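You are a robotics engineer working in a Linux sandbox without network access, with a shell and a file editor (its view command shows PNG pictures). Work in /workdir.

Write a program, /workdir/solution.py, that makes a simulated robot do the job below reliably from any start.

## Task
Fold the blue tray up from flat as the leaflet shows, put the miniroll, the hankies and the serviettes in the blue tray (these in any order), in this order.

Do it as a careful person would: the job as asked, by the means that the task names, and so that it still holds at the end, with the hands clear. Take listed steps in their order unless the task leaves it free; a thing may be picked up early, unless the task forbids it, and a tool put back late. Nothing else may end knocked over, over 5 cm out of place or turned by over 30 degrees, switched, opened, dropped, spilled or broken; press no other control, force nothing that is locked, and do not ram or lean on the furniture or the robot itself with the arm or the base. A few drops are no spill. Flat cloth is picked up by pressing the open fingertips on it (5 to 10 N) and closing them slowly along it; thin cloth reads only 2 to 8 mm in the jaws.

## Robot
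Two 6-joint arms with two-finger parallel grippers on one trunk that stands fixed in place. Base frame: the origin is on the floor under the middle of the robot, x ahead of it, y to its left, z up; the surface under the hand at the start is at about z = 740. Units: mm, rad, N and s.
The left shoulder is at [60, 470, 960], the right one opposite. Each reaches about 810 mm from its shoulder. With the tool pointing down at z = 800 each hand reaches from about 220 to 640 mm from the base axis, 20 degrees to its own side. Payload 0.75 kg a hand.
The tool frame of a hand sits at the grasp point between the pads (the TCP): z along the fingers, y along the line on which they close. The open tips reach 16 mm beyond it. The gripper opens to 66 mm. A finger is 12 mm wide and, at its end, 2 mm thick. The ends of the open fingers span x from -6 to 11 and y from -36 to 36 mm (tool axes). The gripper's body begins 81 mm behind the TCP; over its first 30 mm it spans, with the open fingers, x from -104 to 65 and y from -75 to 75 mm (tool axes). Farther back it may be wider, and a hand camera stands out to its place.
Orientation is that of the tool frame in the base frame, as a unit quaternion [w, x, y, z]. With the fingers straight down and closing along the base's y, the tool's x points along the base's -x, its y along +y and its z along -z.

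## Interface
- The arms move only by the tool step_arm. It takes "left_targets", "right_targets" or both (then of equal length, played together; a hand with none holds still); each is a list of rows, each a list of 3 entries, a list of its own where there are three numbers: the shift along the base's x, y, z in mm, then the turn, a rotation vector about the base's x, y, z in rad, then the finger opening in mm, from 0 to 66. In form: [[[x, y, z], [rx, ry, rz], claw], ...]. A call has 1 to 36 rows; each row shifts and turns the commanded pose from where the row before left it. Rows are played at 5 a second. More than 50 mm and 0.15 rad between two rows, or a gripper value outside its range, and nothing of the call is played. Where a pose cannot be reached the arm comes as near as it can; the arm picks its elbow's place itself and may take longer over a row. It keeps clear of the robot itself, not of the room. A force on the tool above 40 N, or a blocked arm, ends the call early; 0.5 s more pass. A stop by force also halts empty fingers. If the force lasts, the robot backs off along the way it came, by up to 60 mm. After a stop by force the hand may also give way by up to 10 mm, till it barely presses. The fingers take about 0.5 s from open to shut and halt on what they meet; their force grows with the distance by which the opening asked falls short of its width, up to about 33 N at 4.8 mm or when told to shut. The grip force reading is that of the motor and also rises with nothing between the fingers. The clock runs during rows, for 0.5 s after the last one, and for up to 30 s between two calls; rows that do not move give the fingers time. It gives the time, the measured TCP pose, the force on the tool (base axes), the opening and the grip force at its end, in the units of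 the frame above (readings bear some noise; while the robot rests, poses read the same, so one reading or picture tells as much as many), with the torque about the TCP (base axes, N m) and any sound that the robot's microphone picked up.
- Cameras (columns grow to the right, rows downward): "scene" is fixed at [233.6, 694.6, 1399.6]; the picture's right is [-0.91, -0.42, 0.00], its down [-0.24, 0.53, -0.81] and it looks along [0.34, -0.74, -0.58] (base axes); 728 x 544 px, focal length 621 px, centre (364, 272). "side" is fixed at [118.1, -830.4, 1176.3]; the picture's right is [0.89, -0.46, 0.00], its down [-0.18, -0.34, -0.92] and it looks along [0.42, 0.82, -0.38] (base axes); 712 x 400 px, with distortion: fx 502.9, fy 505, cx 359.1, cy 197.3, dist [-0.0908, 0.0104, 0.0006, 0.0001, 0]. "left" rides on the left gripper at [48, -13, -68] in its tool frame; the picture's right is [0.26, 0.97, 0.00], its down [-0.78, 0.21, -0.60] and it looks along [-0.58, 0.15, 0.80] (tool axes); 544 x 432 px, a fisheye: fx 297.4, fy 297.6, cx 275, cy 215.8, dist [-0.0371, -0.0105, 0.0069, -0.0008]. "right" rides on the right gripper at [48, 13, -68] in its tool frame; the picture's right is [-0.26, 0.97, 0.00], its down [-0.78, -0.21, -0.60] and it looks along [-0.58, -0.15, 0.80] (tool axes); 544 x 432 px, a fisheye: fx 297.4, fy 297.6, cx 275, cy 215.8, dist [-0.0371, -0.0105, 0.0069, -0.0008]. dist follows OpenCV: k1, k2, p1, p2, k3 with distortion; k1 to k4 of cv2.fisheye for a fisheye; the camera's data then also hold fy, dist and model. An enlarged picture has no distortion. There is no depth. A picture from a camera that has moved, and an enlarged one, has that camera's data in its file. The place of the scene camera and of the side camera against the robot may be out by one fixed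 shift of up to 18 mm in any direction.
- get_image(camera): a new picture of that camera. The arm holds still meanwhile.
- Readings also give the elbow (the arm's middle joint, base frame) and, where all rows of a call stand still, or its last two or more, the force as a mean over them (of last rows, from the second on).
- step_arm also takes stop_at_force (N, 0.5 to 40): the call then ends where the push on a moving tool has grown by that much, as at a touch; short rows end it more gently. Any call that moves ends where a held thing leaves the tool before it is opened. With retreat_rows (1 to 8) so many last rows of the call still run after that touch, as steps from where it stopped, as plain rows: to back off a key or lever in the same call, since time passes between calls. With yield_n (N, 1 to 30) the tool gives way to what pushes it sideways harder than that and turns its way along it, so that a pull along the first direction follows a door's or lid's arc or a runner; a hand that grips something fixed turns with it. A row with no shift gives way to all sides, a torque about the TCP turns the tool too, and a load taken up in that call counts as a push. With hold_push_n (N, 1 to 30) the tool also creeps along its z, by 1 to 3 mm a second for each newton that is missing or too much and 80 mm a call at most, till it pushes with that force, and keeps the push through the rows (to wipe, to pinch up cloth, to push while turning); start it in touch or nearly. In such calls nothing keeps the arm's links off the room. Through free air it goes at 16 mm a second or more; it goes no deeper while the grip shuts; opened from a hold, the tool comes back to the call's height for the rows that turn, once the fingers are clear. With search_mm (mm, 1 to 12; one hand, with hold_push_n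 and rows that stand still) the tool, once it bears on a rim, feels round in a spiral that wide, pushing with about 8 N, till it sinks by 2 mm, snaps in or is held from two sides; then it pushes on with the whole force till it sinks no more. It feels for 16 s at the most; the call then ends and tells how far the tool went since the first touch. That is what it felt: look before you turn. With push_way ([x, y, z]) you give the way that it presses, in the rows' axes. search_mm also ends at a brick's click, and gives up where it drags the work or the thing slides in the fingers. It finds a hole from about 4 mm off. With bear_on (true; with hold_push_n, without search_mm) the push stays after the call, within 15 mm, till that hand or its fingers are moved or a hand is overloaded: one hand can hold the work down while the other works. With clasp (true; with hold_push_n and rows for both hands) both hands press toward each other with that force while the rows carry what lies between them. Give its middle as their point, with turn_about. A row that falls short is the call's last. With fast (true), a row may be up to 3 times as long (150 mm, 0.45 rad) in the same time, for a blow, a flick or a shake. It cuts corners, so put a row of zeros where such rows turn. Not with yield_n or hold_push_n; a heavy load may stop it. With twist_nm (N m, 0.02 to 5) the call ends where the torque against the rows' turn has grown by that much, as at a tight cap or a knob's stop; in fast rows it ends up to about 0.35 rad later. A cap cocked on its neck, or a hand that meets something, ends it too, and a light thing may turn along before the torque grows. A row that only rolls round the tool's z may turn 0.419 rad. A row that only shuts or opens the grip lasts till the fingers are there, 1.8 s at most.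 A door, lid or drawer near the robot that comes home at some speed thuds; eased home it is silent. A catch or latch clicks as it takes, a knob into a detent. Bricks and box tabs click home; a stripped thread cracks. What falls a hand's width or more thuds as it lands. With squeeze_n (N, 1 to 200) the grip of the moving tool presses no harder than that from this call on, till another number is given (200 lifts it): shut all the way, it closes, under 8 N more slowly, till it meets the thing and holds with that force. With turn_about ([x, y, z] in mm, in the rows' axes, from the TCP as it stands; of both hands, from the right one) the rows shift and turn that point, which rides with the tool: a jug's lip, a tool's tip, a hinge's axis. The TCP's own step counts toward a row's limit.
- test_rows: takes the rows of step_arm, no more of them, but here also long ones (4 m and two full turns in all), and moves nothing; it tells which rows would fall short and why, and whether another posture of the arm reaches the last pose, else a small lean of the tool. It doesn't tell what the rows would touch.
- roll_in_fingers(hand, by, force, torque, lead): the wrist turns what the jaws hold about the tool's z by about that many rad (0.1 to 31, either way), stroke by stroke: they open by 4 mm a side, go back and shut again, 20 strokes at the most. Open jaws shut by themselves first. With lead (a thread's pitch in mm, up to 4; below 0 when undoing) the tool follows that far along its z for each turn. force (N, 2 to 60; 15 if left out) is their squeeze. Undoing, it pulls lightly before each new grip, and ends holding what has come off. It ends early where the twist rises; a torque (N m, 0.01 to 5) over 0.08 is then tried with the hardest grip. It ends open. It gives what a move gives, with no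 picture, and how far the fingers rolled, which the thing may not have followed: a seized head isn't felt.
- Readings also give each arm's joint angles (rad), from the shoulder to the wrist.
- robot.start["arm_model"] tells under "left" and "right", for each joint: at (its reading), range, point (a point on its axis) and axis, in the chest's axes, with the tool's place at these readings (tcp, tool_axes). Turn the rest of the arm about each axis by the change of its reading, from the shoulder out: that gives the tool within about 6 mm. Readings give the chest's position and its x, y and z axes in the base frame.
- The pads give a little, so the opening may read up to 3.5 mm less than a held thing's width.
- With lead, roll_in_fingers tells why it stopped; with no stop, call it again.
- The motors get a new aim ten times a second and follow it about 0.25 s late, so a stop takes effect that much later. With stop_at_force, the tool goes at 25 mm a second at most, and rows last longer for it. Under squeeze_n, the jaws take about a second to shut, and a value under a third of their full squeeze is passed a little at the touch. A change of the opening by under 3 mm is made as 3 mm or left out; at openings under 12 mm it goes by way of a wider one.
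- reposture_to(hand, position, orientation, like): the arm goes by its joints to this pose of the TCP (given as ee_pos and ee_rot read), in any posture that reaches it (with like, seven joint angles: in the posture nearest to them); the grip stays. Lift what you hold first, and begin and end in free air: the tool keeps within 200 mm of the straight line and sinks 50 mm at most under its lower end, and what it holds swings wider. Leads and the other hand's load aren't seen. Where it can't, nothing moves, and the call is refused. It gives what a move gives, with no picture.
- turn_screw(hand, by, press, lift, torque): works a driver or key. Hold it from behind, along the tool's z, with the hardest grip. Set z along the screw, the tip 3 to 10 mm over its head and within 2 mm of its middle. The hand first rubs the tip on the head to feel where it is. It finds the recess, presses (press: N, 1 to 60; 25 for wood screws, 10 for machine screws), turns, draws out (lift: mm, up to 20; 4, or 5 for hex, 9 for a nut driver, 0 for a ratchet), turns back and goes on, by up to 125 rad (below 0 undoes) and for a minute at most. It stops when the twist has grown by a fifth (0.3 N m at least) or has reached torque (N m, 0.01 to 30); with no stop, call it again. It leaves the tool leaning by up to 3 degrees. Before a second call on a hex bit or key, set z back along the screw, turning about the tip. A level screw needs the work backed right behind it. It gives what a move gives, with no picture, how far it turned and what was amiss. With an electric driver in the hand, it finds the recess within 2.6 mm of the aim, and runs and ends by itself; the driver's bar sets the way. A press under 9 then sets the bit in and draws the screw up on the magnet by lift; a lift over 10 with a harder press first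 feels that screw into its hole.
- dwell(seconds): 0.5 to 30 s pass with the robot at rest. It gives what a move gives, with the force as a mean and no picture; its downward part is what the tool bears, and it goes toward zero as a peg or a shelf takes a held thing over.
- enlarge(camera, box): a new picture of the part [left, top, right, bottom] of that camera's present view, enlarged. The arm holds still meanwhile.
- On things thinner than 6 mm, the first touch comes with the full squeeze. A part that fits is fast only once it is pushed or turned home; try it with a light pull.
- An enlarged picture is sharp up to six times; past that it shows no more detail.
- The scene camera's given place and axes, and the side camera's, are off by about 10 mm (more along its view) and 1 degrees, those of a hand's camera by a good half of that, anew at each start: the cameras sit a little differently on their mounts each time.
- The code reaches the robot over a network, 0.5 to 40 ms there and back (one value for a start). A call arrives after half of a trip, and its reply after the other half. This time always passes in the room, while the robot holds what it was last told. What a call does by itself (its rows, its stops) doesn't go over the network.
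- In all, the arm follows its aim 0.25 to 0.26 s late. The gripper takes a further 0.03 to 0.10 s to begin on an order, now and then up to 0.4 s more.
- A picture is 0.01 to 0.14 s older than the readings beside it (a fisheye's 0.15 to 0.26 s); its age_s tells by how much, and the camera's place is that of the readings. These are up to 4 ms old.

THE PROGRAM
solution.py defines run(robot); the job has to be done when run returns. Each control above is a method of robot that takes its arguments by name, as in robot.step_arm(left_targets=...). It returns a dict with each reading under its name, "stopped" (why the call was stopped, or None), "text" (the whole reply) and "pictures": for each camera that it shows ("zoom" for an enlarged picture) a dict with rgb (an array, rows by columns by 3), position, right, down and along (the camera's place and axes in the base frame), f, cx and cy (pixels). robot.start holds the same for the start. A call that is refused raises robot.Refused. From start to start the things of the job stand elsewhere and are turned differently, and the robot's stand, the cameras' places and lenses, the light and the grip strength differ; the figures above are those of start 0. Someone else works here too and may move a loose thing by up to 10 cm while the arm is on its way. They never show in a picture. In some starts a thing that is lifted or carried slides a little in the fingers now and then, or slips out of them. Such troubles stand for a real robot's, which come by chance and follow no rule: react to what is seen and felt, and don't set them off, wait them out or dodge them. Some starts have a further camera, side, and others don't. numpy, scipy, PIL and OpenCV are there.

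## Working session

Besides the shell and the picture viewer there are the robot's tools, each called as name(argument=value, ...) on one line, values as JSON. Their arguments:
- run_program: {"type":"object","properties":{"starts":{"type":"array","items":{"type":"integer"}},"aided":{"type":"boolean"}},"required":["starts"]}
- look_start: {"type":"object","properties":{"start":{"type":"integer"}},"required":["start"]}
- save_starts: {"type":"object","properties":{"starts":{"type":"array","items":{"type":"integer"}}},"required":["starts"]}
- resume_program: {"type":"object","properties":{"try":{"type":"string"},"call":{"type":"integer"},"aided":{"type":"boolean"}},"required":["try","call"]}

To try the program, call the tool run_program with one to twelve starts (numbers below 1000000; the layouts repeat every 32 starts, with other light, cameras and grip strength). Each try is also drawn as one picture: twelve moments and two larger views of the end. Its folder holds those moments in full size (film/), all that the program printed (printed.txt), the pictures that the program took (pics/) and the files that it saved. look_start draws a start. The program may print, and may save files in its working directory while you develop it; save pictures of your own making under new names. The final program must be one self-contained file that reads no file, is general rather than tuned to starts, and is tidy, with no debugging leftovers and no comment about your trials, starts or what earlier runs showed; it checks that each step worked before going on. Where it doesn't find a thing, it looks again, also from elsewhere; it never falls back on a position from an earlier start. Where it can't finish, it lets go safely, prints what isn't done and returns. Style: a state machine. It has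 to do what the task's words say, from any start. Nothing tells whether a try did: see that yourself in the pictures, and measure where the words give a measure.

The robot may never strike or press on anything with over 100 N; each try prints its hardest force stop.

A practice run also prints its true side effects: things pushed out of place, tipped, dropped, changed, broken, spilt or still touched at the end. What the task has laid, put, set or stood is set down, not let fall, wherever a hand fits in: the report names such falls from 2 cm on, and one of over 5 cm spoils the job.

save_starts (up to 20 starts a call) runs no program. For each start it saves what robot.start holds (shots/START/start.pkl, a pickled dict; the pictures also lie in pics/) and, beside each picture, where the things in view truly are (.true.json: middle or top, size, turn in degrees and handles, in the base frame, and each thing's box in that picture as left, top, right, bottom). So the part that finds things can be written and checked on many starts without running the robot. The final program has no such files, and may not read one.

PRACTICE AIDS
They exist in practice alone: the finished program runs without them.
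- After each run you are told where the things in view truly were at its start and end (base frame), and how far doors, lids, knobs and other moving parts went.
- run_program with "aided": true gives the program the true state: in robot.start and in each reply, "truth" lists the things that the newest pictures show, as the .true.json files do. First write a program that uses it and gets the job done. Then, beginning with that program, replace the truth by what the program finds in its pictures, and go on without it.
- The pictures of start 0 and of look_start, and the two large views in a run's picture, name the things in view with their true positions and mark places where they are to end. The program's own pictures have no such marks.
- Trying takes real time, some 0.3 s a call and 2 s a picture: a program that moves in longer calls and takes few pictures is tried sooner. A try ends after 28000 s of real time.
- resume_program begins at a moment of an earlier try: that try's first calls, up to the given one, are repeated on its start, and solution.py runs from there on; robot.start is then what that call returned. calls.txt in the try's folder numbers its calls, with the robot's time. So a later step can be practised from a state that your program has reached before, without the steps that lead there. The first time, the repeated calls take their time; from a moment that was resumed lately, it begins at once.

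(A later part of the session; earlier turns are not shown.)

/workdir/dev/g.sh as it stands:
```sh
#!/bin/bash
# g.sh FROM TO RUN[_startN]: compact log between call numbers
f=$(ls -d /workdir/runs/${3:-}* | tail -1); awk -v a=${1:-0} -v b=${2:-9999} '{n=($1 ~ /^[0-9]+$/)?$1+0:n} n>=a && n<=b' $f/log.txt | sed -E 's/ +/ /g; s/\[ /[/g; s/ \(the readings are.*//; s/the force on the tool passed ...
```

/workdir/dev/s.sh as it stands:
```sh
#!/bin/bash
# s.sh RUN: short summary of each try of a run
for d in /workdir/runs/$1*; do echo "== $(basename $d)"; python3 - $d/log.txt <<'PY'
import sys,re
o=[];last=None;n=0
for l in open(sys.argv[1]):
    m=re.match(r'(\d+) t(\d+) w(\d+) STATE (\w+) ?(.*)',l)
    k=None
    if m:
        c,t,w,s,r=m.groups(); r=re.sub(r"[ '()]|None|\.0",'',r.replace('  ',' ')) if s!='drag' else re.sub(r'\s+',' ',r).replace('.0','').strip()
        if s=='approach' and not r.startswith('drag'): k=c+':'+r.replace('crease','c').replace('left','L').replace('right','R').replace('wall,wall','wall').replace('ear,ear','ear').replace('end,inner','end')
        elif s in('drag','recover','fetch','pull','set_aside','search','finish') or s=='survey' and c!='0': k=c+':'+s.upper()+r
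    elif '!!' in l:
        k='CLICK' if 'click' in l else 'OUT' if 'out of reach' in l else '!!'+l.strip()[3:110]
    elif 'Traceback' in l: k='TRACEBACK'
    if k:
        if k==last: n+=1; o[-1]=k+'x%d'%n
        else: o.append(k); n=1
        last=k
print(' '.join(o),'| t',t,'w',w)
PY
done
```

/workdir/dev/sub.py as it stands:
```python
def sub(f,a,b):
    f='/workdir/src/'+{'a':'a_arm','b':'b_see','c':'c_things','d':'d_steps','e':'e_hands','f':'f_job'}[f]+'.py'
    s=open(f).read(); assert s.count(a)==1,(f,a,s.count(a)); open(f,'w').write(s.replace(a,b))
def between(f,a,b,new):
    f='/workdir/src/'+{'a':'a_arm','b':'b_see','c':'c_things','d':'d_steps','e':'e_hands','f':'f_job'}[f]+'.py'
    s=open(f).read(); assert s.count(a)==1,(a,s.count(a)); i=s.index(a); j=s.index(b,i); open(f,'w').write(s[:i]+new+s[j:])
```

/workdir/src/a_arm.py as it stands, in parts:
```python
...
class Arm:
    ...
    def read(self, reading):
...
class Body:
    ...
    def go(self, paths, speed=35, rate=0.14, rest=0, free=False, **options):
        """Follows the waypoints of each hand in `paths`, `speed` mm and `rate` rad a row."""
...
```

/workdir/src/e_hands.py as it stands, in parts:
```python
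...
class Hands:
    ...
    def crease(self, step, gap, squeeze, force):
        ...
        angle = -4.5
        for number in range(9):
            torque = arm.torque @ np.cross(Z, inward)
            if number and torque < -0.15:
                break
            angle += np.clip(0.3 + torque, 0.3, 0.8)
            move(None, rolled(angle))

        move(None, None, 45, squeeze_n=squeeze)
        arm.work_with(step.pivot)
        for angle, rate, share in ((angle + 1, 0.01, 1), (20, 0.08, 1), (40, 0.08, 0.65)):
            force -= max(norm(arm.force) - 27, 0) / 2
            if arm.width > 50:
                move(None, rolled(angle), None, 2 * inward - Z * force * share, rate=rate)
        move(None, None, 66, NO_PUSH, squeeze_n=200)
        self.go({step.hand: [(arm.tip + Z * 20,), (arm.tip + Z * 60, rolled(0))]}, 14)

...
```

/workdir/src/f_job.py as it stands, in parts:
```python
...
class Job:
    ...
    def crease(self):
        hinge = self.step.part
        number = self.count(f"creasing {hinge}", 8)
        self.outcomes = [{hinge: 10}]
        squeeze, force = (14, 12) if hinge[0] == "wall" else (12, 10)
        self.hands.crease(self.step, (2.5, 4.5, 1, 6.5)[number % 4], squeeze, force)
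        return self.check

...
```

```bash
cd /workdir; cat src/d_steps.py
```

```text
# ---------------------------------------------------------------- steps, in the tray's axes

class Step:
    """A piece of work at the tray.

    `legs` are (mm a row, waypoints) for the `point` of the working hand, `holds` the poses
    in which hands press on the card, and `pressed` further spots that need the table under them.
    """

    def __init__(self, kind, part=None, hand=None, legs=(), holds=None, point=FINGERTIP, pressed=()):
        self.kind, self.part, self.hand, self.legs, self.point = kind, part, hand, legs, point
        self.holds = holds or {}
        self.poses = [(hand, tip + R @ (FINGERTIP - point), R, jaws)
                      for _, path in legs for tip, R, jaws, *_ in path]
        self.poses += [(name, *pose) for name, pose in self.holds.items()]
        self.pressed = np.array([*pressed, *(tip for tip, _, _ in self.holds.values())]).reshape(-1, 3)


def hold(sy, x, y, jaws, lean):
    """The hand of side `sy` standing on flat card, leaning toward its own side."""
    tip = np.array([x, sy * y, CARD + 6 * np.sin(rad(lean))])
    return {HAND_AT[sy]: (tip, posture(-sy * Y, lean), jaws)}


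def hold_inside(sy):
    return hold(sy, 0, 42, 56, 22)


def drag_step(tray, leans):
    """Closed fingertips on the flat end flaps, the hands leaning toward their shoulders."""
    holds = {}
    for sy, lean in leans.items():
        tip = np.array([0, sy * 140, CARD + 6 * np.sin(rad(lean))])
        axis = unit(np.cross(Z, tray.local(SHOULDER[HAND_AT[sy]]) - tip))
        on_flap = {HAND_AT[sy]: (tip, turn(axis * rad(lean)) @ posture(-X), 0)}
        holds |= on_flap if tray["outer", sy] < 8 else hold_inside(sy)
    return Step("drag", holds=holds)


def crease_step(hinge, sy):
    """One fingertip on the table at a flat flap's edge, the other on its crease; then a roll."""
    outward = PANELS[hinge][2]
    if hinge[0] == "wall":
        edge, upright = outward * WALL_EDGE + sy * 85 * Y, posture(hinge[1] * sy * Y)
    else:
        edge, upright = outward * INNER_EDGE, posture(-X)
    way = np.sign(upright[:, 1] @ outward)
    outer, inner = np.array([-4, way * 33, 16]), np.array([-4, -way * 33, 16])
    rolled = lambda angle: turn(np.cross(outward, Z) * rad(angle)) @ upright
    path = [(edge + 4 * outward, rolled(-4.5), 66)]
    path += [(edge - 66 * outward + rolled(angle) @ (outer - inner), rolled(angle), 66)
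             for angle in range(0, 41, 10)]
    step = Step("crease", hinge, HAND_AT[sy], [(2, path)], hold(-sy, 0, 88, 24, 24), outer, [edge + 10 * outward])
    step.edge, step.outward, step.rolled, step.pivot = edge, outward, rolled, inner
    return step


def wall_step(sx, sy, start, top):
    """The outer finger hooks a creased long wall and sweeps it over to `top` degrees and back."""
    def waypoint(radius, angle, tilt=0, share=0.0, inward=0.0, down=0.0, off=0.0):
        along = np.array([sx * np.cos(rad(angle)), 0, np.sin(rad(angle))])
        across = np.array([-sx * along[2], 0, sx * along[0]])
        tip = np.array([sx * WALL_HINGE, sy * 68, CARD / 2]) + along * radius - across * off
        push = across * share * (23.4 + 1.56 * angle) / radius - along * inward - Z * down
        return tip, posture(-sy * Y, 16, sx * sy * tilt), 66, push

    if start < 45:
        rim, R = waypoint(64, start, 10)[:2]
        rim[2] = max(rim[2] - 13.4, 2)
        low = deg(np.arcsin(rim[2] / 60))
        entry = (rim + sx * 8 * X, R, 66, NO_PUSH)
        hook = [(rim - sx * 5 * X, R, 66, NO_PUSH), (rim - sx * 5 * X, R, 66, waypoint(64, start, inward=2.5)[3]),
                waypoint(59, low + 10, 10, 0.6, 2.5), waypoint(56, max(35, low + 15), 10, 0.9, 2),
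                waypoint(51, 50, 5, 1, 1)]
    else:
        entry = waypoint(50, start - 16)
        hook = [waypoint(50, start, off=3)]
    sweep = [waypoint(50, angle, 0, min(1, (angle - start) / 45), off=3)
             for angle in (65, 80, 95, 110, 125, 136) if angle > start + 8]
    over = [waypoint(52, top, 0, 1, down=0.3 * (top - 136), off=3)]
    back = [waypoint(52, angle, 0, share, off=3) for angle, share in ((135, 0.6), (115, 0.3), (100, 0.1), (85, 0))]
    legs = [(4, [entry]), (4, hook), (8, sweep), (3, over), (14, back + [waypoint(57, 72)])]
    return Step("wall", ("wall", sx), HAND_AT[sy], legs, hold(-sy, -sx * 28, 60, 24, 14),
                np.array([0, -sx * sy * 33, 16]))


def ear_step(sx, sy, wall, start):
    """The jaws take an ear by its top edge and turn it in well past square, then back."""
    def waypoint(angle, jaws, lift=0, wall=89):
        up = np.array([sx * np.cos(rad(wall)), 0, np.sin(rad(wall))])
        away = sy * Y * np.cos(rad(angle)) + np.array([-sx * up[2], 0, sx * up[0]]) * np.sin(rad(angle))
        tip = np.array([sx * WALL_HINGE, sy * EAR_HINGE, CARD / 2]) + up * (46 + lift) + away * 36
        return tip, np.c_[sx * away, np.cross(-up, sx * away), -up], jaws, NO_PUSH

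    first = max(start, -12)
    seen = waypoint(start, 44, wall=wall)[0], *waypoint(first, 44)[1:]
    legs = [(12, [seen]), (12, [waypoint(first, 44), waypoint(first, 0)]),
            (12, [waypoint(angle, 0) for angle in np.linspace(first, 166, int((166 - first) / 8) + 2)]),
            (12, [waypoint(angle, 0) for angle in np.linspace(158, 90, 10)]
             + [waypoint(90, 24), waypoint(90, 24), waypoint(90, 24, 35)])]
    return Step("ear", ("ear", sx, sy), HAND_AT[sy], legs, hold_inside(-sy))


def end_step(sy, outer, top, inner):
    """Raises an end flap, bends its top over the ears and brings the inner wall down inside.

    The flap's present angles tell where the work begins.
    """
    def flap(outer, top, inner, along, off):
        """Place (Y, z) off the inner wall's under face, and the way that pushes it over."""
        a, b, c = (np.array([np.cos(angle), np.sin(angle)]) for angle in rad(np.cumsum([outer, top, inner])))
        over = np.array([-c[1], c[0]])
        return (np.array([END_HINGE, CARD / 2]) + (TOP_HINGE - END_HINGE) * a + (INNER_HINGE - TOP_HINGE) * b
                + along * c - off * over), over

    def waypoint(finger, place, tilt, jaws=66, push=(0, 0)):
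        """`finger` is 1 for the outer fingertip, -1 for the inner one, 0 for their middle."""
        y, z = place + finger * jaws / 2 * np.array([-np.cos(rad(tilt)), np.sin(rad(tilt))])
        return np.array([0, sy * y, z]), posture(-X, 0, -sy * tilt), jaws, np.array([0, sy * push[0], push[1]])

    def on_flap(finger, angles, along, tilt, force=0, off=2.5, jaws=66):
        place, over = flap(*angles, along, off)
        return waypoint(finger, place, tilt, jaws, force * over)

    def on_outer(angle, along=57, jaws=66):
        way = np.array([np.cos(rad(angle)), np.sin(rad(angle))])
        return waypoint(1, (END_HINGE, CARD / 2) + along * way + 2 * way[::-1] * [1, -1], min(90 - angle, 45), jaws)

    pad = 14 * np.array([np.sin(rad(17)), np.cos(rad(17))])
    rim = flap(outer, top, inner, 62, 3)[0]
    root = on_flap(1, (40, 0, 17), 15, 18, off=14)
    lift = [
        (5, [waypoint(1, (rim[0] + 11, max(rim[1] - 14, 3)), 12)]),
        (5, [waypoint(1, (rim[0] - 1, max(rim[1] - 14, 3)), 12)]
         + [waypoint(1, flap(*angles, 62, 3)[0] - pad, 12) for angles in ((2, 6, 20), (6, 9, 25), (15, 11, 31))
            if flap(*angles, 62, 3)[0][1] > rim[1]]),
        (12, [on_flap(1, (angle, 11, 31 + angle / 13), 48, 12) for angle in (22, 35, 50, 65, 78, 90)]),
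        (16, [on_flap(1, angles, 48, tilt) for *angles, tilt in
              ((75, 6, 28, 14), (60, 3, 22, 16), (45, 0, 17, 18), (38, 0, 14, 18))] + [root])]
    bend = [
        (8, [on_flap(1, angles, 15, tilt, force) for *angles, tilt, force in
             ((48, 1, 18, 18, 0), (62, 3, 20, 14, 1), (76, 5, 23, 10, 1), (90, 10, 28, 6, 3))]),
        (3, [on_flap(1, (90, 30, 32), 15, 5, 4), on_flap(1, (90, 50, 35), 15, 4, 4)]),
        (3, [on_flap(1, (90, 70, 38), 15, 2, 4), on_flap(1, (90, 88, 42), 15, 0, 4)]),
        (12, [on_flap(1, (88, 70, 35), 15, 0), on_flap(1, (70, 62, 30), 18, 0, off=12), waypoint(1, (112, 120), 0)])]
    bring = [
        (16, [waypoint(-1, (132, 120), 0), on_flap(-1, (48, 52, 26), 46, 0, off=12)]),
        (8, [on_flap(-1, angles, 46, 0, force) for *angles, force in
             ((50, 54, 27, 0), (65, 58, 31, 1), (80, 64, 35, 1), (90, 72, 40, 1))])]
    tuck = [
        (6, [on_flap(-1, (90, 80, 45), 45, 0, 1, jaws=56), on_flap(-1, (90, 85, 55), 45, 0, 1, jaws=44)]),
        (4, [on_flap(-1, (90, 85, 70), 46, 0, 1, jaws=34), waypoint(0, (98, 12), 0, 32, (0, -1))])]
    if outer < 22:
        legs = lift + bend + bring
    elif top < 30:
        legs = [(12, [waypoint(1, (max(rim[0], 180) + 16, 50), 18)]), (10, [root])] + bend + bring
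    elif top + inner < 85:
        legs = [(12, [waypoint(-1, (max(rim[0], 120) + 14, 120), 0)])] + bring
    else:
        first = min(outer, 85) - 12
        legs = [(10, [on_outer(first, 80)] + [on_outer(angle) for angle in np.linspace(first, 90, 5)]
                 + [on_outer(90, jaws=56)])]
    return Step("end", ("inner", sy), HAND_AT[sy], legs + tuck, hold_inside(-sy))


def pack_step(thing, sy, slots):
    """Stands for setting a thing down at these places along the tray."""
    back = unit(sy * Y - X) if thing.upright else -X
    path = [(np.array([0, y, grip_height(thing) + CARD]), posture(back, -12), 60) for y in slots]
    return Step("pack", thing.name, HAND_AT[sy], [(2, path)])


def grip_height(thing):
    """Height of the fingertips above a held thing's underside."""
    return thing.size[2] * 0.36 if thing.is_round and not thing.upright else max(thing.size[2] - 18, 8)


# ---------------------------------------------------------------- where the tray should lie

STANCES = np.array(list(itertools.product(range(290, 541, 10), range(-170, 171, 10), rad(range(-50, 51, 5)))))
STAND_FRONT, STAND_TOP = 192, 105
LOW, TALL, HALF = 50, 112, 62


def hand_points(jaws):
    """Points on the fingers, the rail and the cameras, from the fingertips in tool axes."""
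    boxes = (((-20, 20), 77, (-96, -119)), ((45, 65), 25, (-94, -116)), ((-120, -95, -70), 45, (-118, -158)))
    body = [point for xs, half, zs in boxes for point in itertools.product(xs, np.linspace(-half, half, 5), zs)]
    return np.r_[finger_points(jaws, -1), finger_points(jaws, 1), body]


def placed(points, poses):
    """x and y in the base frame of points in the tray's axes, a row for each pose."""
    x, y, yaw = poses.T[..., None]
    return (x + np.cos(yaw) * points[:, 0] - np.sin(yaw) * points[:, 1],
            y + np.sin(yaw) * points[:, 0] + np.cos(yaw) * points[:, 1])


class Room:
    """Tells how much room (mm) a step has with the tray at some poses."""

    def __init__(self, tray, table, things):
        self.tray, self.edge, self.things = tray, table.edge, things
        self.clutter = np.array([disc for disc in table.clutter(things) if abs(disc[1]) < 560] + [(0, 0, 0, 0)])
        self.plan = footprint(np.split(tray.moved([0, 0, 0]).rim(Z * 1e4)[0], PANEL_STARTS), HALF)

    @staticmethod
    def reach(step, poses):
        """Room to the arms' full stretch, to a straight wrist and to the ends of the wrists' roll."""
        room, rolls = np.full(len(poses), np.inf), {}
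        for hand, tip, R, _ in step.poses:
            wrist = tip - R[:, 2] * WRIST_TO_TIP
            x, y = (along[:, 0] - origin for along, origin in zip(placed(wrist[None], poses), SHOULDER[hand]))
            z = TABLE + wrist[2] - SHOULDER[hand][2]
            span, pan = np.sqrt(x * x + y * y + z * z), np.arctan2(y, x) - poses[:, 2]
            droop = np.arccos(np.minimum(span / (UPPER_ARM + FOREARM), 1)) - np.arcsin(z / span)
            forearm = np.c_[np.cos(pan), np.sin(pan), -np.tan(droop)] @ R
            bend = np.arctan2(np.hypot(forearm[:, 0], forearm[:, 1]), forearm[:, 2])
            roll = np.arctan2(forearm[:, 1], -forearm[:, 0])
            last = rolls.get(hand, roll)
            rolls[hand] = last + wrapped(roll - last, 2 * np.pi)
            room = np.min([room, REACH - span, 100 * (bend - WRIST_BEND), 100 * (WRIST_ROLL - abs(rolls[hand]))], 0)
        return room

    def sweep(self, step):
        """The hands' points, and maps of the distance from them and the card, for low and tall things."""
        cloud = np.concatenate([tip + hand_points(jaws) @ R.T for _, tip, R, jaws in step.poses])
        maps = []
        for height in (LOW, TALL):
            mask = self.plan.copy()
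            mask[tuple(np.rint(cloud[cloud[:, 2] < height, :2] / CELL + HALF).astype(int).T)] = 1
            maps.append(ndimage.distance_transform_edt(mask == 0) * CELL)
        return cloud, np.array(maps)

    @staticmethod
    def gap(maps, discs, poses):
        discs = np.asarray(discs)
        x, y, yaw = poses.T[..., None]
        x, y = discs[:, 0] - x, discs[:, 1] - y
        i, j = (np.clip(np.rint(along / CELL) + HALF, 0, 2 * HALF).astype(int)
                for along in (np.cos(yaw) * x + np.sin(yaw) * y, np.cos(yaw) * y - np.sin(yaw) * x))
        return (maps[1 * (discs[:, 3] > LOW - 10), i, j] - discs[:, 2]).min(1) - 5

    def judge(self, step, poses):
        """Rows of room: the first as to all that is fixed, then one for each loose thing."""
        cloud, maps = self.sweep(step)
        low = cv2.convexHull(cloud[cloud[:, 2] < STAND_TOP, :2].astype(np.float32))[:, 0]
        corners = PANELS["base"][3] * (1 if step.kind == "pack" else 0.7)
        fixed = [self.reach(step, poses), self.gap(maps, self.clutter, poses),
                 placed(low, poses)[0].min(1) - STAND_FRONT,
                 placed(np.r_[step.pressed[:, :2], corners], poses)[0].min(1) - self.edge - 6]
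        return np.array([np.min(fixed, 0)] + [self.gap(maps, thing.discs(), poses) for thing in self.things])

    def here(self, step):
        return self.judge(step, self.tray.state[None, :3])[:, 0]

    def drag(self):
        """The hands' poses for dragging, leaning no more than their reach asks."""
        leans = {}
        for sy in (-1, 1):
            for leans[sy] in (8, 16, 24, 32):
                if self.reach(drag_step(self.tray, {sy: leans[sy]}), self.tray.state[None, :3])[0] > 15:
                    break
        return drag_step(self.tray, leans)

    def choose(self, phases):
        """The best pose for the steps to come, its room, and the things that are in its way.

        A phase lists jobs that may be done in any order; a job lists steps of which one will do.
        """
        now, drag = self.tray.state[:3], self.drag()
        maps = self.sweep(drag)[1]
        way = self.judge(drag, STANCES)
        for part in (0, 0.35, 0.7):
            poses = now + part * (STANCES - now)
            gaps = [self.gap(maps, discs, poses) for discs in [self.clutter] + [t.discs() for t in self.things]]
            gaps[0] = np.minimum(gaps[0], self.reach(drag, poses)) + 1000 * (part == 0)
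            way = np.minimum(way, np.array(gaps) + 10)
        judged = [[np.array([self.judge(step, STANCES) for step in job]) for job in phase] for phase in phases]
        best = None
        for cleared in itertools.product((False, True), repeat=len(self.things)):
            rows = np.flatnonzero([True, *np.logical_not(cleared)])
            rooms = [np.array([job[:, rows].min(1).max(0) for job in phase]) for phase in judged]
            first = np.minimum(rooms[0].max(0), way[rows].min(0))
            score = 30 * np.minimum(first, 8) - 200 * sum(cleared)
            score -= 0.05 * np.linalg.norm((STANCES - now) * [1, 1, 150], axis=1)
            open_on = np.ones(len(STANCES))
            for room in rooms:
                score += open_on * (8 * (room > 8) + 0.25 * np.clip(room, 0, 25)).sum(0)
                open_on *= (room > 5).all(0)
            index = score.argmax()
            if best is None or score[index] > best[0]:
                best = score[index], STANCES[index], first[index], list(itertools.compress(self.things, cleared))
        return best[1:]
```

```bash
cd /workdir; cat dev/d0.py dev/t10.py dev/t23.py dev/t19.py; cat dev/wrap.py
```

```text
import pickle,sys,time,glob,json
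sys.path.insert(0,'dev'); from geo import start,truth; from v1 import true_tray
exec(''.join(open(f).read() for f in sorted(glob.glob('src/*.py'))))
np.set_printoptions(precision=1,suppress=True,linewidth=220,floatmode='fixed',sign=' ')
FLAT=np.r_[40,40,.2,np.full(12,1e-4)]
def load(s):
    log,pics,T=pickle.load(open(f'runs/047_start{s}/cal.pkl','rb')); S=start(s)
    arms={h:Arm(h,S) for h in SIDE}; cams={h:Camera(arms[h]) for h in SIDE}; cams['scene']=Camera(); P=[]
    A=lambda c:(lambda u,_,v:u@v)(*np.linalg.svd(np.c_[c['right'],c['down'],c['along']]))
    for h,c,_ in pics:
        if h in arms:
            a=arms[h]; p0,R0=Arm(h,S).read_pose; m=R0.T@(S['pictures'][h]['position']-p0); M=R0.T@A(S['pictures'][h]); R=A(c)@M.T
            a.read_q=a.solve(c['position']-R@m,R)
        P.append(Picture(c,cams[h]))
    return arms,cams,P
def load0(s):
    S=start(s); arms={h:Arm(h,S) for h in SIDE}; cams={h:Camera(arms[h]) for h in SIDE}; cams['scene']=Camera()
    return arms,cams,[Picture(S['pictures'][c],cams[c]) for c in ('scene','left','right')]
def things(): return [Thing('hankies','green',(105,50,26)),Thing('serviettes','orange',(100,52,36)),Thing('miniroll','purple',(52,52,98),True)]
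def paintim(p,w=375):
    im=p.data['rgb'].copy(); m=im//3; m[p.wood]=(110,80,30); m[p.blue]=(0,0,200)
    for n,c in (('orange',(255,120,0)),('green',(0,255,0)),('purple',(255,0,255))): m[p.paint[n]]=c
    return np.vstack([cv2.resize(x,(w,int(w*.78)),interpolation=cv2.INTER_AREA) for x in (im,m)])[...,::-1]
def drawim(tray,p,w=380,th=()):
    im=p.data['rgb'].copy(); k,px,n=tray.silhouette(p); k2,_,_=tray.match(p,3)
    for i,u in zip(k,px): cv2.circle(im,tuple((u*16).astype(int)),32,(0,255,0) if i in k2 else (255,0,0),-1,cv2.LINE_AA,4)
    for t in th: cv2.polylines(im,[cv2.convexHull(np.clip(p.project(t.hull()),-2000,2000).astype(np.int32))],True,(255,255,0),1)
    return cv2.resize(im,(w,int(w*.79)),interpolation=cv2.INTER_AREA)[...,::-1]
def tile(ims,cols,f='my/a.png'):
    ims=list(ims)
    while len(ims)%cols: ims.append(ims[0]*0)
    cv2.imwrite(f,np.vstack([np.hstack(ims[i:i+cols]) for i in range(0,len(ims),cols)]))
import types
_m=types.ModuleType('solmod'); _m.__dict__.update(globals()); sys.modules['solmod']=_m
NAMES = {('wall', -1): 'front wall', ('wall', 1): 'back wall'}
for _sy, _s in ((1, 'left'), (-1, 'right')):
    NAMES |= {('ear', -1, _sy): _s + ' front ear', ('ear', 1, _sy): _s + ' back ear', ('outer', _sy): _s + ' outer wall', ('top', _sy): _s + ' wall top', ('inner', _sy): _s + ' inner wall'}
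def looked(run,n=None):
    f=glob.glob(f'runs/{run}*/look_{n:03d}.pkl')[0] if n is not None else run
    before,a,k,after,T,P,th=pickle.load(open(f,'rb')); pics=[]
    for d,c,q in P:
        if c.arm: c.arm.read_q=q
        pics.append(Picture(d,c))
    tr=Tray(); tr.state=after.copy(); tt=Tray(); t=T.get('blue tray')
    if t:
        tt.state[:3]=*t['centre'][:2],rad(wrapped(t['yaw']+90,180))
        for h,nm in NAMES.items(): tt[h]=T.get('blue tray '+nm,{}).get('now',0)
    return types.SimpleNamespace(before=before,a=a,k=k,tray=tr,true=tt,T=T,pics=pics,th=th)
def runpics(run,names):
    """Pictures by file name, with the calibration of the run's last look"""
    from PIL import Image
    d=glob.glob(f'runs/{run}*')[0]; L=looked(sorted(glob.glob(d+'/look_*.pkl'))[-1]); S=start(int(d.split('start')[-1])%32)
    cams={(p.arm.name if p.arm else 'scene'):p.camera for p in L.pics}; P=[]
    A=lambda c:(lambda u,_,v:u@v)(*np.linalg.svd(np.c_[c['right'],c['down'],c['along']]))
    for n in names:
        h=n.split('_')[1]; c=json.load(open(f'{d}/pics/{n}.json')); c['rgb']=np.array(Image.open(f'{d}/pics/{n}.png').convert('RGB'))
        if h!='scene':
            a=cams[h].arm; p0,R0=Arm(h,S).read_pose; m=R0.T@(S['pictures'][h]['position']-p0); M=R0.T@A(S['pictures'][h]); R=A(c)@M.T
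            a.read_q=a.solve(c['position']-R@m,R); a.width=66
        P.append(Picture(c,cams[h]))
    return P
exec(open('dev/d0.py').read())
def chain(run):
    job=Job.__new__(Job); job.tray=Tray(); last=None; E=[]
    for f in sorted(glob.glob(f'runs/{run}*/look_*.pkl')):
        L=looked(f)
        if last is None: job.tray.state[:]=L.before
        elif abs(L.before[:3]-last[:3]).max()>1e-6: job.tray.state[:3]=L.before[:3]
        last=L.tray.state
        outcomes=L.a[0] if L.a else ({},); loose=L.a[1] if len(L.a)>1 else L.k.get('loose',0)
        if 'FIX' in globals(): outcomes=FIX(outcomes)
        ok=job.locate(L.pics,outcomes,loose); s=job.tray.state; t=L.true.state.copy()
        if 'blue tray inside' in L.T:
            d=np.array(L.T['blue tray inside'].get('top',L.T['blue tray inside'].get('centre')))[:2]-t[:2]
            if d[0]<0: t[3:]=[L.true.state[3+HINGES.index((h[0],*[-x for x in h[1:]]))] for h in HINGES]
        e=np.r_[s[:2]-t[:2],wrapped(deg(s[2]-t[2]),180)]; E.append(e)
        if V: print(f[-7:-4],ok,e,np.round(deg(s[3:]-t[3:])).astype(int),[tuple(map(int,job.tray.agreement([p]))) for p in L.pics])
    E=np.array(E); print(run,'mean',E.mean(0),'sd',E.std(0),'max',abs(E-np.median(E[:5],0)).max(0))
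V=len(sys.argv)>2
if __name__=='__main__':
    for r in sys.argv[1].split(','): chain(r)
exec(open('dev/d0.py').read())
ims=[]
for n in sys.argv[2:]:
    L=looked(sys.argv[1],int(n)); T=L.true.moved(L.tray.state[:3])
    print(n,'belief',L.tray.overlap(L.pics),[L.tray.agreement([p]) for p in L.pics],'true',T.overlap(L.pics),[T.agreement([p]) for p in L.pics], [(int(L.tray.overlap([p])),int(T.overlap([p]))) for p in L.pics])
    for p in L.pics:
        im=p.data['rgb'].copy()
        for t,c in ((L.tray,(255,0,0)),(T,(0,255,0))):
            for poly in np.split(p.project(t.rim(p.position)[0]),PANEL_STARTS): cv2.polylines(im,[(poly*16).astype(np.int32)],True,c,1,cv2.LINE_AA,4)
        if not p.arm:
            c=p.project(L.tray.at(0,0,0)).astype(int); im=cv2.resize(im[max(c[1]-120,0):c[1]+120,max(c[0]-150,0):c[0]+150],(544,432))
        ims.append(im[...,::-1])
tile(ims,3)
exec(open('dev/d0.py').read())
import base64
run=sys.argv[1]; idx=int(sys.argv[2])
d=glob.glob(f'runs/{run}*')[0]; ck=pickle.loads(base64.b64decode(open(sorted(glob.glob(d+'/ck_*.txt'))[1]).read()))[2]; table=ck['table']
L=looked(sorted(glob.glob(f'runs/{run}*/look_*.pkl'))[1])
fit0=Thing.fit
def fit(self,pictures):
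    h=self.state.copy(); fit0(self,pictures); print('   from',h,len(pictures),'->',self.state*[1,1,57.3],self.size,'%.0f'%self.overlap(pictures),[self.shown_in(p) for p in pictures])
Thing.fit=fit
for names in sys.argv[3:]:
    P=runpics(run,names.split(',')); th=things()[idx]; T=L.T[th.name]
    print(names,T['centre'],T['yaw']); print(th.find(P,table),th.state*[1,1,57.3],th.size)


# ======== development wrapper
import pickle, base64, traceback, time as _time, sys as _sys
np.set_printoptions(precision=1, suppress=True, linewidth=250, floatmode='fixed', sign=' ')
RESUME = None
STOP_AT = None
PATCH = ''
_NAMES = {('wall', -1): 'front wall', ('wall', 1): 'back wall'}
for _sy, _s in ((1, 'left'), (-1, 'right')):
    _NAMES |= {('ear', -1, _sy): _s + ' front ear', ('ear', 1, _sy): _s + ' back ear', ('outer', _sy): _s + ' outer wall', ('top', _sy): _s + ' wall top', ('inner', _sy): _s + ' inner wall'}
class Spy:
    def __init__(s, robot):
        s.r = robot; s.start = robot.start; s.Refused = robot.Refused; s.n = 0; s.T = {}; s.t = 0; s.job = None; s.fresh = set(); s.f = open('log.txt', 'w', buffering=1); s.note(robot.start); s.npic = 0; s.g = open('moves.pkl', 'wb')
    def log(s, *a): print(*a, file=s.f)
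    def note(s, r):
        s.t = r.get('t', s.t); s.fresh = set()
        for t in r.get('truth') or []: s.T[t['name']] = t; s.fresh.add(t['name'])
        extra = [l for l in r.get('text', '').split('\n') if l and not l.startswith(('left_', 'right_', 't:', 'chest', 'left joints', 'right joints', 'stops so far'))]
        if extra and 'left_ee_pos' in r and s.n: s.log('     !!', ' | '.join(extra)[:300])
        return r
    def step_arm(s, **k):
        s.n += 1; r = s.r.step_arm(**k)
        pickle.dump((s.n, k, {a: b for a, b in r.items() if a != 'pictures'}, {h: (m.q, m.offset, m.heading, m.push, m.sent, m.tip) for h, m in s.job.arms.items()}), s.g); s.g.flush()
        return s.note(r)
    def dwell(s, **k): s.n += 1; return s.note(s.r.dwell(**k))
    def get_image(s, **k): s.n += 1; s.npic += 1; return s.note(s.r.get_image(**k))
    def angles(s, belief=None):
        o = ''
        for h, n in _NAMES.items():
            t = s.T.get('blue tray ' + n); a = t['now'] if t else 0; b = belief[h] if belief else 0
            if abs(a) > 1.5 or abs(b) > 1.5: o += ' ' + ''.join(x[0] for x in n.split()) + '=%.0f' % a + ('/%.0f' % b if belief else '')
        return o
def run(robot):
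    import types; m = types.ModuleType('solmod'); m.__dict__.update(globals()); _sys.modules['solmod'] = m
    for c in list(globals().values()):
        if isinstance(c, type) and c.__module__ == __name__: c.__module__ = 'solmod'
    spy = Spy(robot)
    if RESUME:
        job = Job.__new__(Job); spy.n, spy.T, d = pickle.loads(base64.b64decode(RESUME)); job.__dict__ = d
        job.robot = job.hands.body.robot = spy; job.hands.go = job.hands.body.go; job.survey = job.decide; job.hands.body.take(robot.start) if 'left_ee_pos' in robot.start else 0
    else: job = Job(spy)
    exec(PATCH); spy.job = job; body = job.hands.body; go0 = body.go; w0 = _time.time()
    def go(paths, *a, **k):
        try: go0(paths, *a, **k)
        finally:
            f = _sys._getframe(1)
            while f.f_code.co_name in ('<lambda>', 'follow', 'carry'): f = f.f_back
            A = job.tray.axes; o = '   %3d t%.0f %s' % (spy.n, spy.t, f.f_code.co_name)
            for h in paths:
                m = job.arms[h]; o += ' %s%s lag%s r%.1f F%s q%.1f w%.1f' % (h[0], job.tray.local(m.where()), m.lag() @ A, deg(norm(turn_of(m.axes() @ m.R.T))), np.round(m.force @ A).astype(int), (m.torque @ np.cross(Z, -A @ job.step.outward) if f.f_code.co_name == 'crease' else norm(m.torque)), m.width) + (' p%.0f' % norm(m.push) if norm(m.push) else '')
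            spy.log(o + (spy.angles() if f.f_code.co_name in ('crease', 'raise_wall', 'fold_ear', 'close_end') else ''))
    job.hands.go = go
    def report():
        t = spy.T.get('blue tray'); s = job.tray.state; o = '  SEE tray %s' % (s[:3] * [1, 1, 57.3])
        if t: o += ' err %s' % np.r_[s[:2] - t['centre'][:2], wrapped(deg(s[2]) - t['yaw'] - 90, 180)]
        o += spy.angles(job.tray)
        if job.pictures: o += ' agree %s' % [tuple(map(int, job.tray.agreement([p]))) for p in job.pictures[:3]]
        for k in job.things:
            t = spy.T.get(k.name); o += ' | %s%s' % (k.name[0], '' if k.known else '?') + ('%s' % np.round(k.state[:2] - t['centre'][:2]).astype(int) if t else '%s' % np.round(k.state[:2])) + ('' if k.size == k.rests[0] else 'R')
        spy.log(o)
    look0 = job.look; nlook = [0]
    def look(*a, **k):
        before = job.tray.state.copy(); th = [(t.state.copy(), t.size, t.known) for t in job.things]
        try: look0(*a, **k)
        finally:
            report(); pickle.dump((before, a, k, job.tray.state.copy(), dict(spy.T), [(p.data, p.camera, p.q) for p in job.pictures], th), open('look_%03d.pkl' % spy.n, 'wb'))
    job.look = look
    enter0 = job.enter
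    def enter(state):
        name = state.__name__; st = job.step
        spy.log('%d t%.0f w%.0f STATE %s' % (spy.n, spy.t, _time.time() - w0, name), (st.kind, st.part, st.hand) if st and name == 'approach' else '', job.goal * [1, 1, 57.3] if name == 'drag' else '', job.thing.name if name == 'fetch' else '')
        if name == 'decide':
            d = {k: v for k, v in job.__dict__.items() if k not in ('robot', 'look', 'enter', 'survey')}; d['pictures'] = []; d['step'] = Step(st.kind, st.part, st.hand) if st else None
            body.robot = None; job.hands.go = None
            open('ck_%03d.txt' % spy.n, 'w').write(base64.b64encode(pickle.dumps((spy.n, spy.T, d))).decode()); body.robot = spy; job.hands.go = go
        if STOP_AT and STOP_AT(job, name, spy): raise GiveUp('development stop')
        nxt = enter0(state)
        if name == 'survey':
            report()
            for h, m in job.arms.items(): spy.log('  cal', h, deg(m.offset), job.cameras[h].error[:3])
            spy.log('  edge', job.table and job.table.edge)
        if name == 'fetch': report()
        return nxt
    job.enter = enter
    try: job.run()
    except Exception: spy.log(traceback.format_exc()); print(traceback.format_exc()[-900:])
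    print('t', spy.t, 'calls', spy.n, 'pics', spy.npic, {k: v for k, v in job.tries.items() if v > 1})
```

```bash
cd /workdir; cat dev/t22.py; python3 dev/t22.py 58 | tail -70
```

```text
import re,glob,sys
rows=[]
for f in sorted(glob.glob('runs/05[3-9]*/log.txt')+glob.glob('runs/06*/log.txt')+glob.glob('runs/07*/log.txt')):
    if len(sys.argv)>1 and f[5:8]<sys.argv[1]: continue
    L=open(f).read().split('\n'); i=0
    for i,l in enumerate(L):
        m=re.search(r"STATE approach \('crease', \('(\w+)', (-?1)\), '(\w+)'",l)
        if not m: continue
        seq=[];stop=''
        for k in L[i+1:]:
            if 'STATE' in k and 'crease' not in k: break
            if '!!' in k: stop='STOP'
            g=re.search(r'crease [lr]\[(.*?)\] lag\[(.*?)\] r\S+ F\[(.*?)\] q(\S+) w(\S+)( p\d+)?(.*)',k)
            if g: seq.append(([float(x) for x in g[1].split()],[float(x) for x in g[2].split()],[int(x) for x in g[3].split()],float(g[4]),float(g[5]),g[7]))
        if len(seq)<4: continue
        j=next((n for n in range(2,len(seq)) if seq[n][4]<64.2),len(seq)-1)
        key={('wall','1'):'bw',('wall','-1'):'fw',('inner','1'):'liw',('inner','-1'):'riw'}[m[1],m[2]]
        a=re.search(key+r'=(\d+)',seq[-1][5]); a=int(a[1]) if a else 0
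        rows.append((key[-2:],f[5:-8].replace('_start','/'),m[3][0],'land %2d lag %4.1f'%(seq[1][2][2],seq[1][1][2]),'pre %2d'%seq[j-1][2][2],' '.join('%2d|%2d/%2.0f'%(s[2][2],sum(x*x for x in s[2])**.5,s[4]) for s in seq[j:j+4]),'->%d'%a,'FAIL' if a<10 else '',stop))
for r in sorted(rows,key=lambda r:(r[0],int(r[4][4:]))): print(*r)
```

```bash
cd /workdir; python3 dev/t22.py 058 | tail -70
```

```text
bw 063/54 r land 22 lag -1.2 pre  9  6| 7/57 10|10/53  7|13/44 -4| 8/66 ->0 FAIL 
bw 063/54 r land 24 lag -1.2 pre 10 12|13/55 12|18/55 10|19/45 -5|11/66 ->0 FAIL 
bw 063/54 r land 24 lag -1.3 pre 11 10|10/54 11|18/54 10|16/43 -5| 9/66 ->0 FAIL 
bw 062/65 l land 25 lag  1.6 pre 12 13|13/58 14|15/58 13|19/58 10|12/57 ->17  
bw 063/39 r land 25 lag  1.0 pre 12 13|13/59 14|15/59 13|18/59 20|20/59 ->14  
bw 063/54 r land 29 lag -1.1 pre 12 12|12/51 12|16/51  9|17/44 -5| 9/66 ->0 FAIL 
bw 063/63 l land 24 lag  1.2 pre 12 12|16/63 11|17/63 12|14/44 -5| 5/66 ->0 FAIL 
bw 062/65 l land 30 lag  1.6 pre 13 13|14/60 13|18/60 13|19/60  4| 7/44 ->3 FAIL 
bw 063/147 l land 36 lag  4.4 pre 13 15|15/46 -3| 5/66 -5| 5/66 ->0 FAIL 
bw 063/63 l land 28 lag  1.4 pre 13 13|13/60 16|18/60 12|19/60 21|21/60 ->15  
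bw 063/147 l land 32 lag  1.8 pre 14 13|14/61 14|16/61 15|15/60 21|22/60 ->12  
bw 063/147 l land 31 lag  1.8 pre 14 14|18/59 12|15/59 13|19/58 21|21/57 ->22  
bw 063/39 r land 31 lag  0.9 pre 14 15|16/61 14|17/61 15|15/45 -4| 4/65 ->0 FAIL 
bw 062/115 l land 31 lag  2.4 pre 15 14|15/63 14|16/63 14|16/60 23|25/60 ->14  
bw 062/115 l land 33 lag  1.9 pre 15 15|15/59 15|15/59 16|17/58 22|22/57 ->22  
bw 061/50 l land 33 lag  3.7 pre 18 18|18/64 17|17/64 12|13/60 22|22/60 ->14  STOP
fw 061/50 r land 22 lag  1.0 pre 20 21|21/64 21|22/64 27|30/63 20|26/60 ->15  
fw 062/115 r land 28 lag  3.4 pre 23 26|26/63 24|25/63 29|32/62 21|25/60 ->16  STOP
fw 063/54 l land 29 lag  1.7 pre 23  4| 5/61 ->0 FAIL STOP
fw 063/63 l land 27 lag  1.0 pre 25 27|27/62 22|23/62 28|32/61 19|24/61 ->12  
fw 063/147 r land 34 lag  3.2 pre 26 25|25/60 26|27/60 28|30/60 21|24/60 ->15  
fw 062/65 l land 33 lag  1.3 pre 27 27|27/61 24|26/61 27|30/61 22|26/60 ->15  
fw 063/39 l land 30 lag  2.2 pre 28 26|26/61 26|27/61 28|32/61 19|21/60 ->15  
fw 063/54 l land 31 lag  1.6 pre 28 28|28/57 25|26/57 28|32/57 20|27/57 ->16  
iw 063/54 r land 23 lag -0.2 pre 18 19|19/61 18|18/61 22|24/60 18|24/58 ->15  
iw 061/50 r land 21 lag  0.7 pre 20 21|21/61 24|24/61 22|23/60 17|19/58 ->14  
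iw 063/39 r land 27 lag  5.1 pre 20 18|19/46 11|12/65 -3| 9/66 ->0 FAIL 
iw 063/63 l land 25 lag  1.8 pre 20 22|22/63 18|18/63 22|25/62 19|26/58 ->15  
iw 062/65 r land 23 lag  1.7 pre 21 21|21/63 21|22/62 23|25/62 21|25/58 ->14  
iw 062/115 l land 27 lag  2.0 pre 22 22|22/61 23|24/61 26|29/60 17|23/58 ->15  
iw 063/63 r land 27 lag  3.4 pre 22 24|24/61 23|24/61 26|28/60 18|20/58 ->14  
iw 061/50 l land 30 lag  3.3 pre 23 26|26/63 24|26/63 26|28/62 22|25/61 ->14  
iw 062/65 l land 27 lag  2.5 pre 23 22|22/62 20|20/62 23|24/62 23|26/58 ->14  
iw 063/39 r land 28 lag  1.6 pre 23 22|22/59 24|24/58 25|26/58 20|24/58 ->14  
iw 063/54 l land 27 lag  0.9 pre 23 24|24/60 25|25/60 23|25/60 21|23/58 ->15  
iw 063/147 r land 30 lag  3.1 pre 25 24|25/58 24|24/58 28|31/58 22|25/58 ->18  
iw 063/39 l land 28 lag  2.6 pre 25 27|27/62 24|25/62 25|26/62 20|23/59 ->14  
iw 063/147 r land 27 lag  3.3 pre 26 26|27/61 21|21/61 25|27/60 21|23/58 ->14  
iw 063/147 l land 25 lag  2.3 pre 26 22|26/63  8|10/65 -4| 8/66 ->15  
iw 062/115 r land 34 lag  2.7 pre 27 27|29/62 22|25/62 25|28/61 21|25/58 ->14  
```

```bash
cd /workdir; cat > /tmp/e.py <<'EOF'
exec(open('dev/sub.py').read())
sub('e','''        move(None, None, 45, squeeze_n=squeeze)
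''','''        force += (np.clip(arm.force[2], 19, 23) - arm.force[2]) / 2.2
        self.go({step.hand: [(None, None, None, -Z * force), (None, None, 45)]}, squeeze_n=squeeze)
''')
sub('f','(2.5, 4.5, 1, 6.5)','(3.5, 5.5, 2, 7)')
EOF
python3 /tmp/e.py; dev/s.sh 063; ls runs/063_start54/ck_*; W=230 dev/g.sh 60 110 063_start54
```

```text
== 063_start147
31:DRAG[400 -30 25] 36:c,wall,-1,R 60:c,inner,-1,R 79:c,inner,-1,R 99:c,wall,1,L 125:c,wall,1,L 144:c,wall,1,L 162:c,inner,1,L 182:wall,-1,R 208:DRAG[420 -20 20] 213:wall,1,L 231:ear,1,1,L 249:ear,-1,-1,R 274:DRAG[410 10 -25] 279:ear,1,-1,R 296:ear,-1,1,L 314:end,1,L CLICK 345:end,-1,R CLICK 389:DRAG[410 -40 -15] 394:FETCHserviettes 415:FETCHhankies 436:FETCHminiroll 457:FETCHserviettes 460:SEARCH 464:FETCHserviettes 467:SEARCH 471:FETCHserviettes 474:SEARCH 478:FETCHserviettes 481:SEARCH 485:FETCHserviettes 488:FETCHserviettes 491:SEARCH 495:FETCHserviettes 498:SEARCH 502:FETCHserviettes 505:FETCHserviettes 508:SEARCH 512:FETCHserviettes 515:SEARCH 519:FETCHserviettes 522:FETCHserviettes | t 790 w 1380
== 063_start39
25:c,inner,-1,R 50:c,inner,-1,R 75:DRAG[410 -10 -15] 80:c,wall,1,R 102:c,wall,1,R 120:c,inner,1,L 151:DRAG[430 50 -20] 156:c,wall,-1,L 179:wall,-1,L 205:DRAG[ 380 10 0] 210:wall,1,R 228:wall,1,R 241:ear,-1,-1,R 259:ear,1,-1,R 271:ear,-1,1,L 289:ear,1,1,L 301:end,1,L CLICK 332:end,-1,R CLICK 376:DRAG[410 -30 0] 381:FETCHserviettes 402:FETCHhankies 405:PULL 410:FETCHhankies 431:FETCHminiroll 452:FINISH | t 654 w 1185
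== 063_start54
25:c,inner,-1,R 48:c,inner,1,L 80:DRAG[410 40 -25] 85:c,wall,-1,L !!stopped in row 1 (left hand): the force on the tool passed its limit at 40 N (the readings are from after t 99:RECOVER 105:c,wall,-1,L 127:c,wall,1,R 151:c,wall,1,R 167:c,wall,1,R 184:c,wall,1,R | t 263 w 509
== 063_start63
25:c,inner,1,L 56:DRAG[ 410 10 15] 61:c,wall,1,L 83:c,wall,1,L 102:c,inner,-1,R 133:DRAG[430 50 -20] 138:c,wall,-1,L 161:wall,-1,L 187:DRAG[390 0 -5] 192:wall,1,R 210:wall,1,R 223:ear,1,-1,R 241:ear,-1,-1,R 253:ear,-1,1,L 271:ear,-1,1,L 282:ear,-1,1,L 298:ear,-1,1,L | t 450 w 833
runs/063_start54/ck_025.txt
runs/063_start54/ck_048.txt
runs/063_start54/ck_073.txt
runs/063_start54/ck_085.txt
runs/063_start54/ck_105.txt
runs/063_start54/ck_127.txt
runs/063_start54/ck_151.txt
runs/063_start54/ck_167.txt
runs/063_start54/ck_184.txt
 60 t75 crease l[-0.8 210.3 1.2] lag[-0.8 0.1 0.6] r0.5 F[-8 3 24] q0.7 w65.3 p10 riw=15
 61 t76 crease l[-0.8 210.1 0.6] lag[-0.8 -0.1 0.0] r0.5 F[-9 2 24] q0.7 w65.4 p10 riw=15
 62 t77 crease l[-0.8 210.1 0.4] lag[-0.8 -0.1 -0.2] r0.6 F[-8 2 24] q-0.1 w65.3 p10 riw=15
 63 t78 crease l[-0.9 210.1 0.4] lag[-0.9 -0.1 -0.2] r0.8 F[-10 3 23] q-0.7 w65.3 p10 riw=15
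 64 t83 crease l[-0.6 208.0 0.4] lag[-0.6 -2.2 -0.2] r0.7 F[3 0 24] q-0.8 w60.5 p10 riw=15
 65 t84 crease l[-0.5 174.8 1.7] lag[-0.5 -2.4 0.1] r0.8 F[-5 5 25] q-0.7 w60.5 p10 riw=15
 66 t86 crease l[-0.3 174.5 1.8] lag[-0.3 -2.7 0.1] r2.1 F[-8 6 23] q-0.7 w59.8 p10 liw=20 riw=15
 67 t88 crease l[-0.8 174.9 1.3] lag[-0.8 -2.3 -0.3] r2.1 F[-8 7 21] q-0.5 w58.1 p7 liw=40 riw=15
 68 t89 crease l[0.9 177.8 4.1] lag[0.9 0.6 2.5] r0.3 F[-14 8 6] q-0.2 w65.6 liw=15 riw=15
 69 t91 crease l[1.5 178.3 62.0] lag[1.5 1.1 0.4] r0.2 F[13 -3 -3] q0.1 w65.9 liw=15 riw=15
69 t91 w197 STATE check 
 70 t92 rise l[-4.4 210.7 135.0] lag[-0.4 0.4 -0.0] r0.2 F[0 1 -4] q0.3 w65.9
 SEE tray [451.6 -0.2 -15.3] err [-1.4 -0.2 -0.3] liw=15/12 riw=15/15 agree [(66, 0), (24, 0), (0, 0)] | h[-2 -3] | s[-4 -2] | m[2 -1]
73 t92 w204 STATE judge 
73 t92 w204 STATE decide 
73 t92 w206 STATE approach ('drag', None, None) 
 74 t97 rise r[-1.4 -89.4 135.0] lag[0.2 -0.3 0.0] r0.1 F[0 1 -5] q0.1 w24.0
 75 t100 travel r[1.1 -138.0 137.2] lag[1.1 2.0 2.2] r0.1 F[0 1 -4] q0.2 w0.0 l[-2.4 135.8 136.4] lag[-2.4 -4.2 1.4] r0.4 F[10 -5 -1] q0.2 w0.0
 SEE tray [452.6 0.7 -15.4] err [-1.4 -0.3 -0.4] liw=15/12 riw=15/14 agree [(77, 0), (41, 0), (49, 0)] | h[-2 -3] | s[-4 -2] | m[2 -1]
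 79 t102 press r[0.5 -139.3 30.2] lag[0.5 0.7 0.6] r0.5 F[0 1 3] q0.1 w0.0 l[0.7 140.3 28.3] lag[0.7 0.3 -1.3] r0.1 F[2 0 2] q0.1 w0.0
 80 t104 press r[-0.2 -140.8 1.6] lag[-0.2 -0.8 3.0] r0.3 F[-3 -5 15] q0.1 w0.0 p2 l[0.8 140.9 3.5] lag[0.8 0.9 4.9] r0.3 F[-5 3 16] q0.4 w0.0 p2
80 t104 w225 STATE drag [410.0 40.0 -25.0] 
 81 t107 drag r[-78.4 -112.7 2.0] lag[-3.6 -1.3 1.4] r1.3 F[3 -4 7] q0.2 w0.0 p6 l[-30.6 167.2 3.6] lag[-2.6 2.5 1.0] r0.8 F[6 -3 3] q0.1 w0.0 p5
 82 t110 rise l[-1.1 143.1 134.8] lag[-2.0 1.8 -0.2] r0.3 F[1 0 -6] q0.2 w0.0 r[1.7 -142.8 134.9] lag[0.7 -1.4 -0.1] r0.2 F[0 1 -5] q0.2 w0.0
 SEE tray [414.7 35.0 -22.9] err [-1.3 -0.0 0.1] liw=15/12 riw=15/14 agree [(84, 0), (39, 0), (35, 0)] | h[-2 -3] | s[-4 -2] | m[2 -1]
85 t110 w244 STATE decide 
85 t110 w244 STATE approach ('crease', ('wall', -1), 'left') 
 86 t114 travel r[-1.3 -88.5 132.8] lag[-1.3 -0.5 -2.2] r0.1 F[0 2 3] q0.2 w24.0 l[-98.7 81.3 135.0] lag[2.9 0.3 0.0] r0.4 F[9 -3 -3] q0.2 w65.9
 SEE tray [414.8 34.9 -22.9] err [-1.2 -0.1 0.1] liw=15/12 riw=15/15 agree [(92, 0), (34, 0), (23, 0)] | h[-2 -3] | s[-4 -2] | m[2 -1]
 90 t116 press r[0.3 -89.7 30.7] lag[0.3 -1.7 -0.5] r0.1 F[0 1 2] q0.2 w24.0
 91 t118 press r[0.7 -88.8 1.5] lag[0.7 -0.8 1.3] r0.6 F[-2 -8 22] q0.2 w24.2 p8
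 92 t119 descend l[-136.8 85.8 25.9] lag[-2.3 0.8 0.9] r0.3 F[2 0 4] q0.2 w65.9
 93 t120 descend l[-138.1 85.8 6.5] lag[-3.6 0.8 -1.5] r0.6 F[-2 0 2] q0.2 w65.9
93 t120 w260 STATE crease 
 94 t121 crease l[-132.5 84.4 5.1] lag[0.5 -0.6 0.1] r0.5 F[-6 3 3] q0.2 w65.9 liw=15 riw=15
 95 t123 crease l[-98.8 84.0 2.2] lag[1.3 -1.0 1.7] r0.3 F[-8 4 29] q0.7 w65.9 p12 liw=15 riw=15
 96 t124 crease l[-98.9 84.0 1.8] lag[1.2 -1.0 1.3] r0.5 F[-4 1 26] q0.6 w65.6 p12 liw=15 riw=15
 97 t125 crease l[-99.1 84.2 1.4] lag[1.0 -0.8 0.8] r0.5 F[-4 1 24] q0.6 w65.4 p12 liw=15 riw=15
 98 t125 crease l[-99.3 84.2 1.0] lag[0.8 -0.8 0.4] r0.1 F[-8 3 23] q-1.0 w65.9 p12 liw=15 riw=15
 !! stopped in row 1 (left hand):  40 N
 99 t126 crease l[-97.7 84.4 1.2] lag[0.0 0.0 0.0] r0.0 F[-3 1 4] q-0.3 w61.1 liw=15 riw=15
99 t126 w272 STATE recover 
 100 t128 open_hands l[-97.9 84.0 1.5] lag[-0.2 -0.4 0.3] r0.0 F[0 1 1] q0.1 w65.9 r[-0.2 -87.7 2.9] lag[-1.2 1.0 1.1] r0.5 F[-1 0 1] q0.1 w34.1
 101 t130 rise l[-100.0 82.1 132.5] lag[-2.3 1.7 -2.5] r0.5 F[0 0 -5] q0.2 w65.9 r[-1.4 -88.8 132.0] lag[-1.5 -0.8 -3.0] r0.1 F[-1 0 -5] q0.2 w34.1
 102 t134 travel l[-61.3 214.2 167.9] lag[-1.3 -0.8 -2.1] r0.2 F[-6 -1 -1] q0.2 w65.9 r[-59.6 -215.8 166.6] lag[0.4 -0.8 -3.4] r0.4 F[2 7 -2] q0.2 w65.9
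 SEE tray [416.8 35.7 -23.0] err [-1.2 -0.3 0.0] liw=15/12 riw=15/14 agree [(51, 0), (56, 0), (62, 0)] | h[-2 -3] | s[-4 -2] | m[2 -1]
105 t134 w287 STATE judge 
105 t134 w287 STATE decide 
105 t134 w287 STATE approach ('crease', ('wall', -1), 'left') 
 106 t139 travel r[-1.0 -88.2 133.7] lag[-1.0 -0.2 -1.3] r0.2 F[-2 -8 0] q0.2 w24.0 l[-101.4 81.2 133.9] lag[0.2 0.2 -1.1] r0.1 F[6 -3 -2] q0.1 w65.9
 SEE tray [416.6 35.5 -23.1] err [-1.4 -0.5 -0.1] liw=15/12 riw=15/14 agree [(92, 0), (35, 0), (24, 0)] | h[-2 -3] | s[-4 -2] | m[2 -1]
 110 t141 press r[-0.5 -87.4 31.9] lag[-0.5 0.6 0.7] r0.4 F[1 2 2] q0.2 w24.0
```

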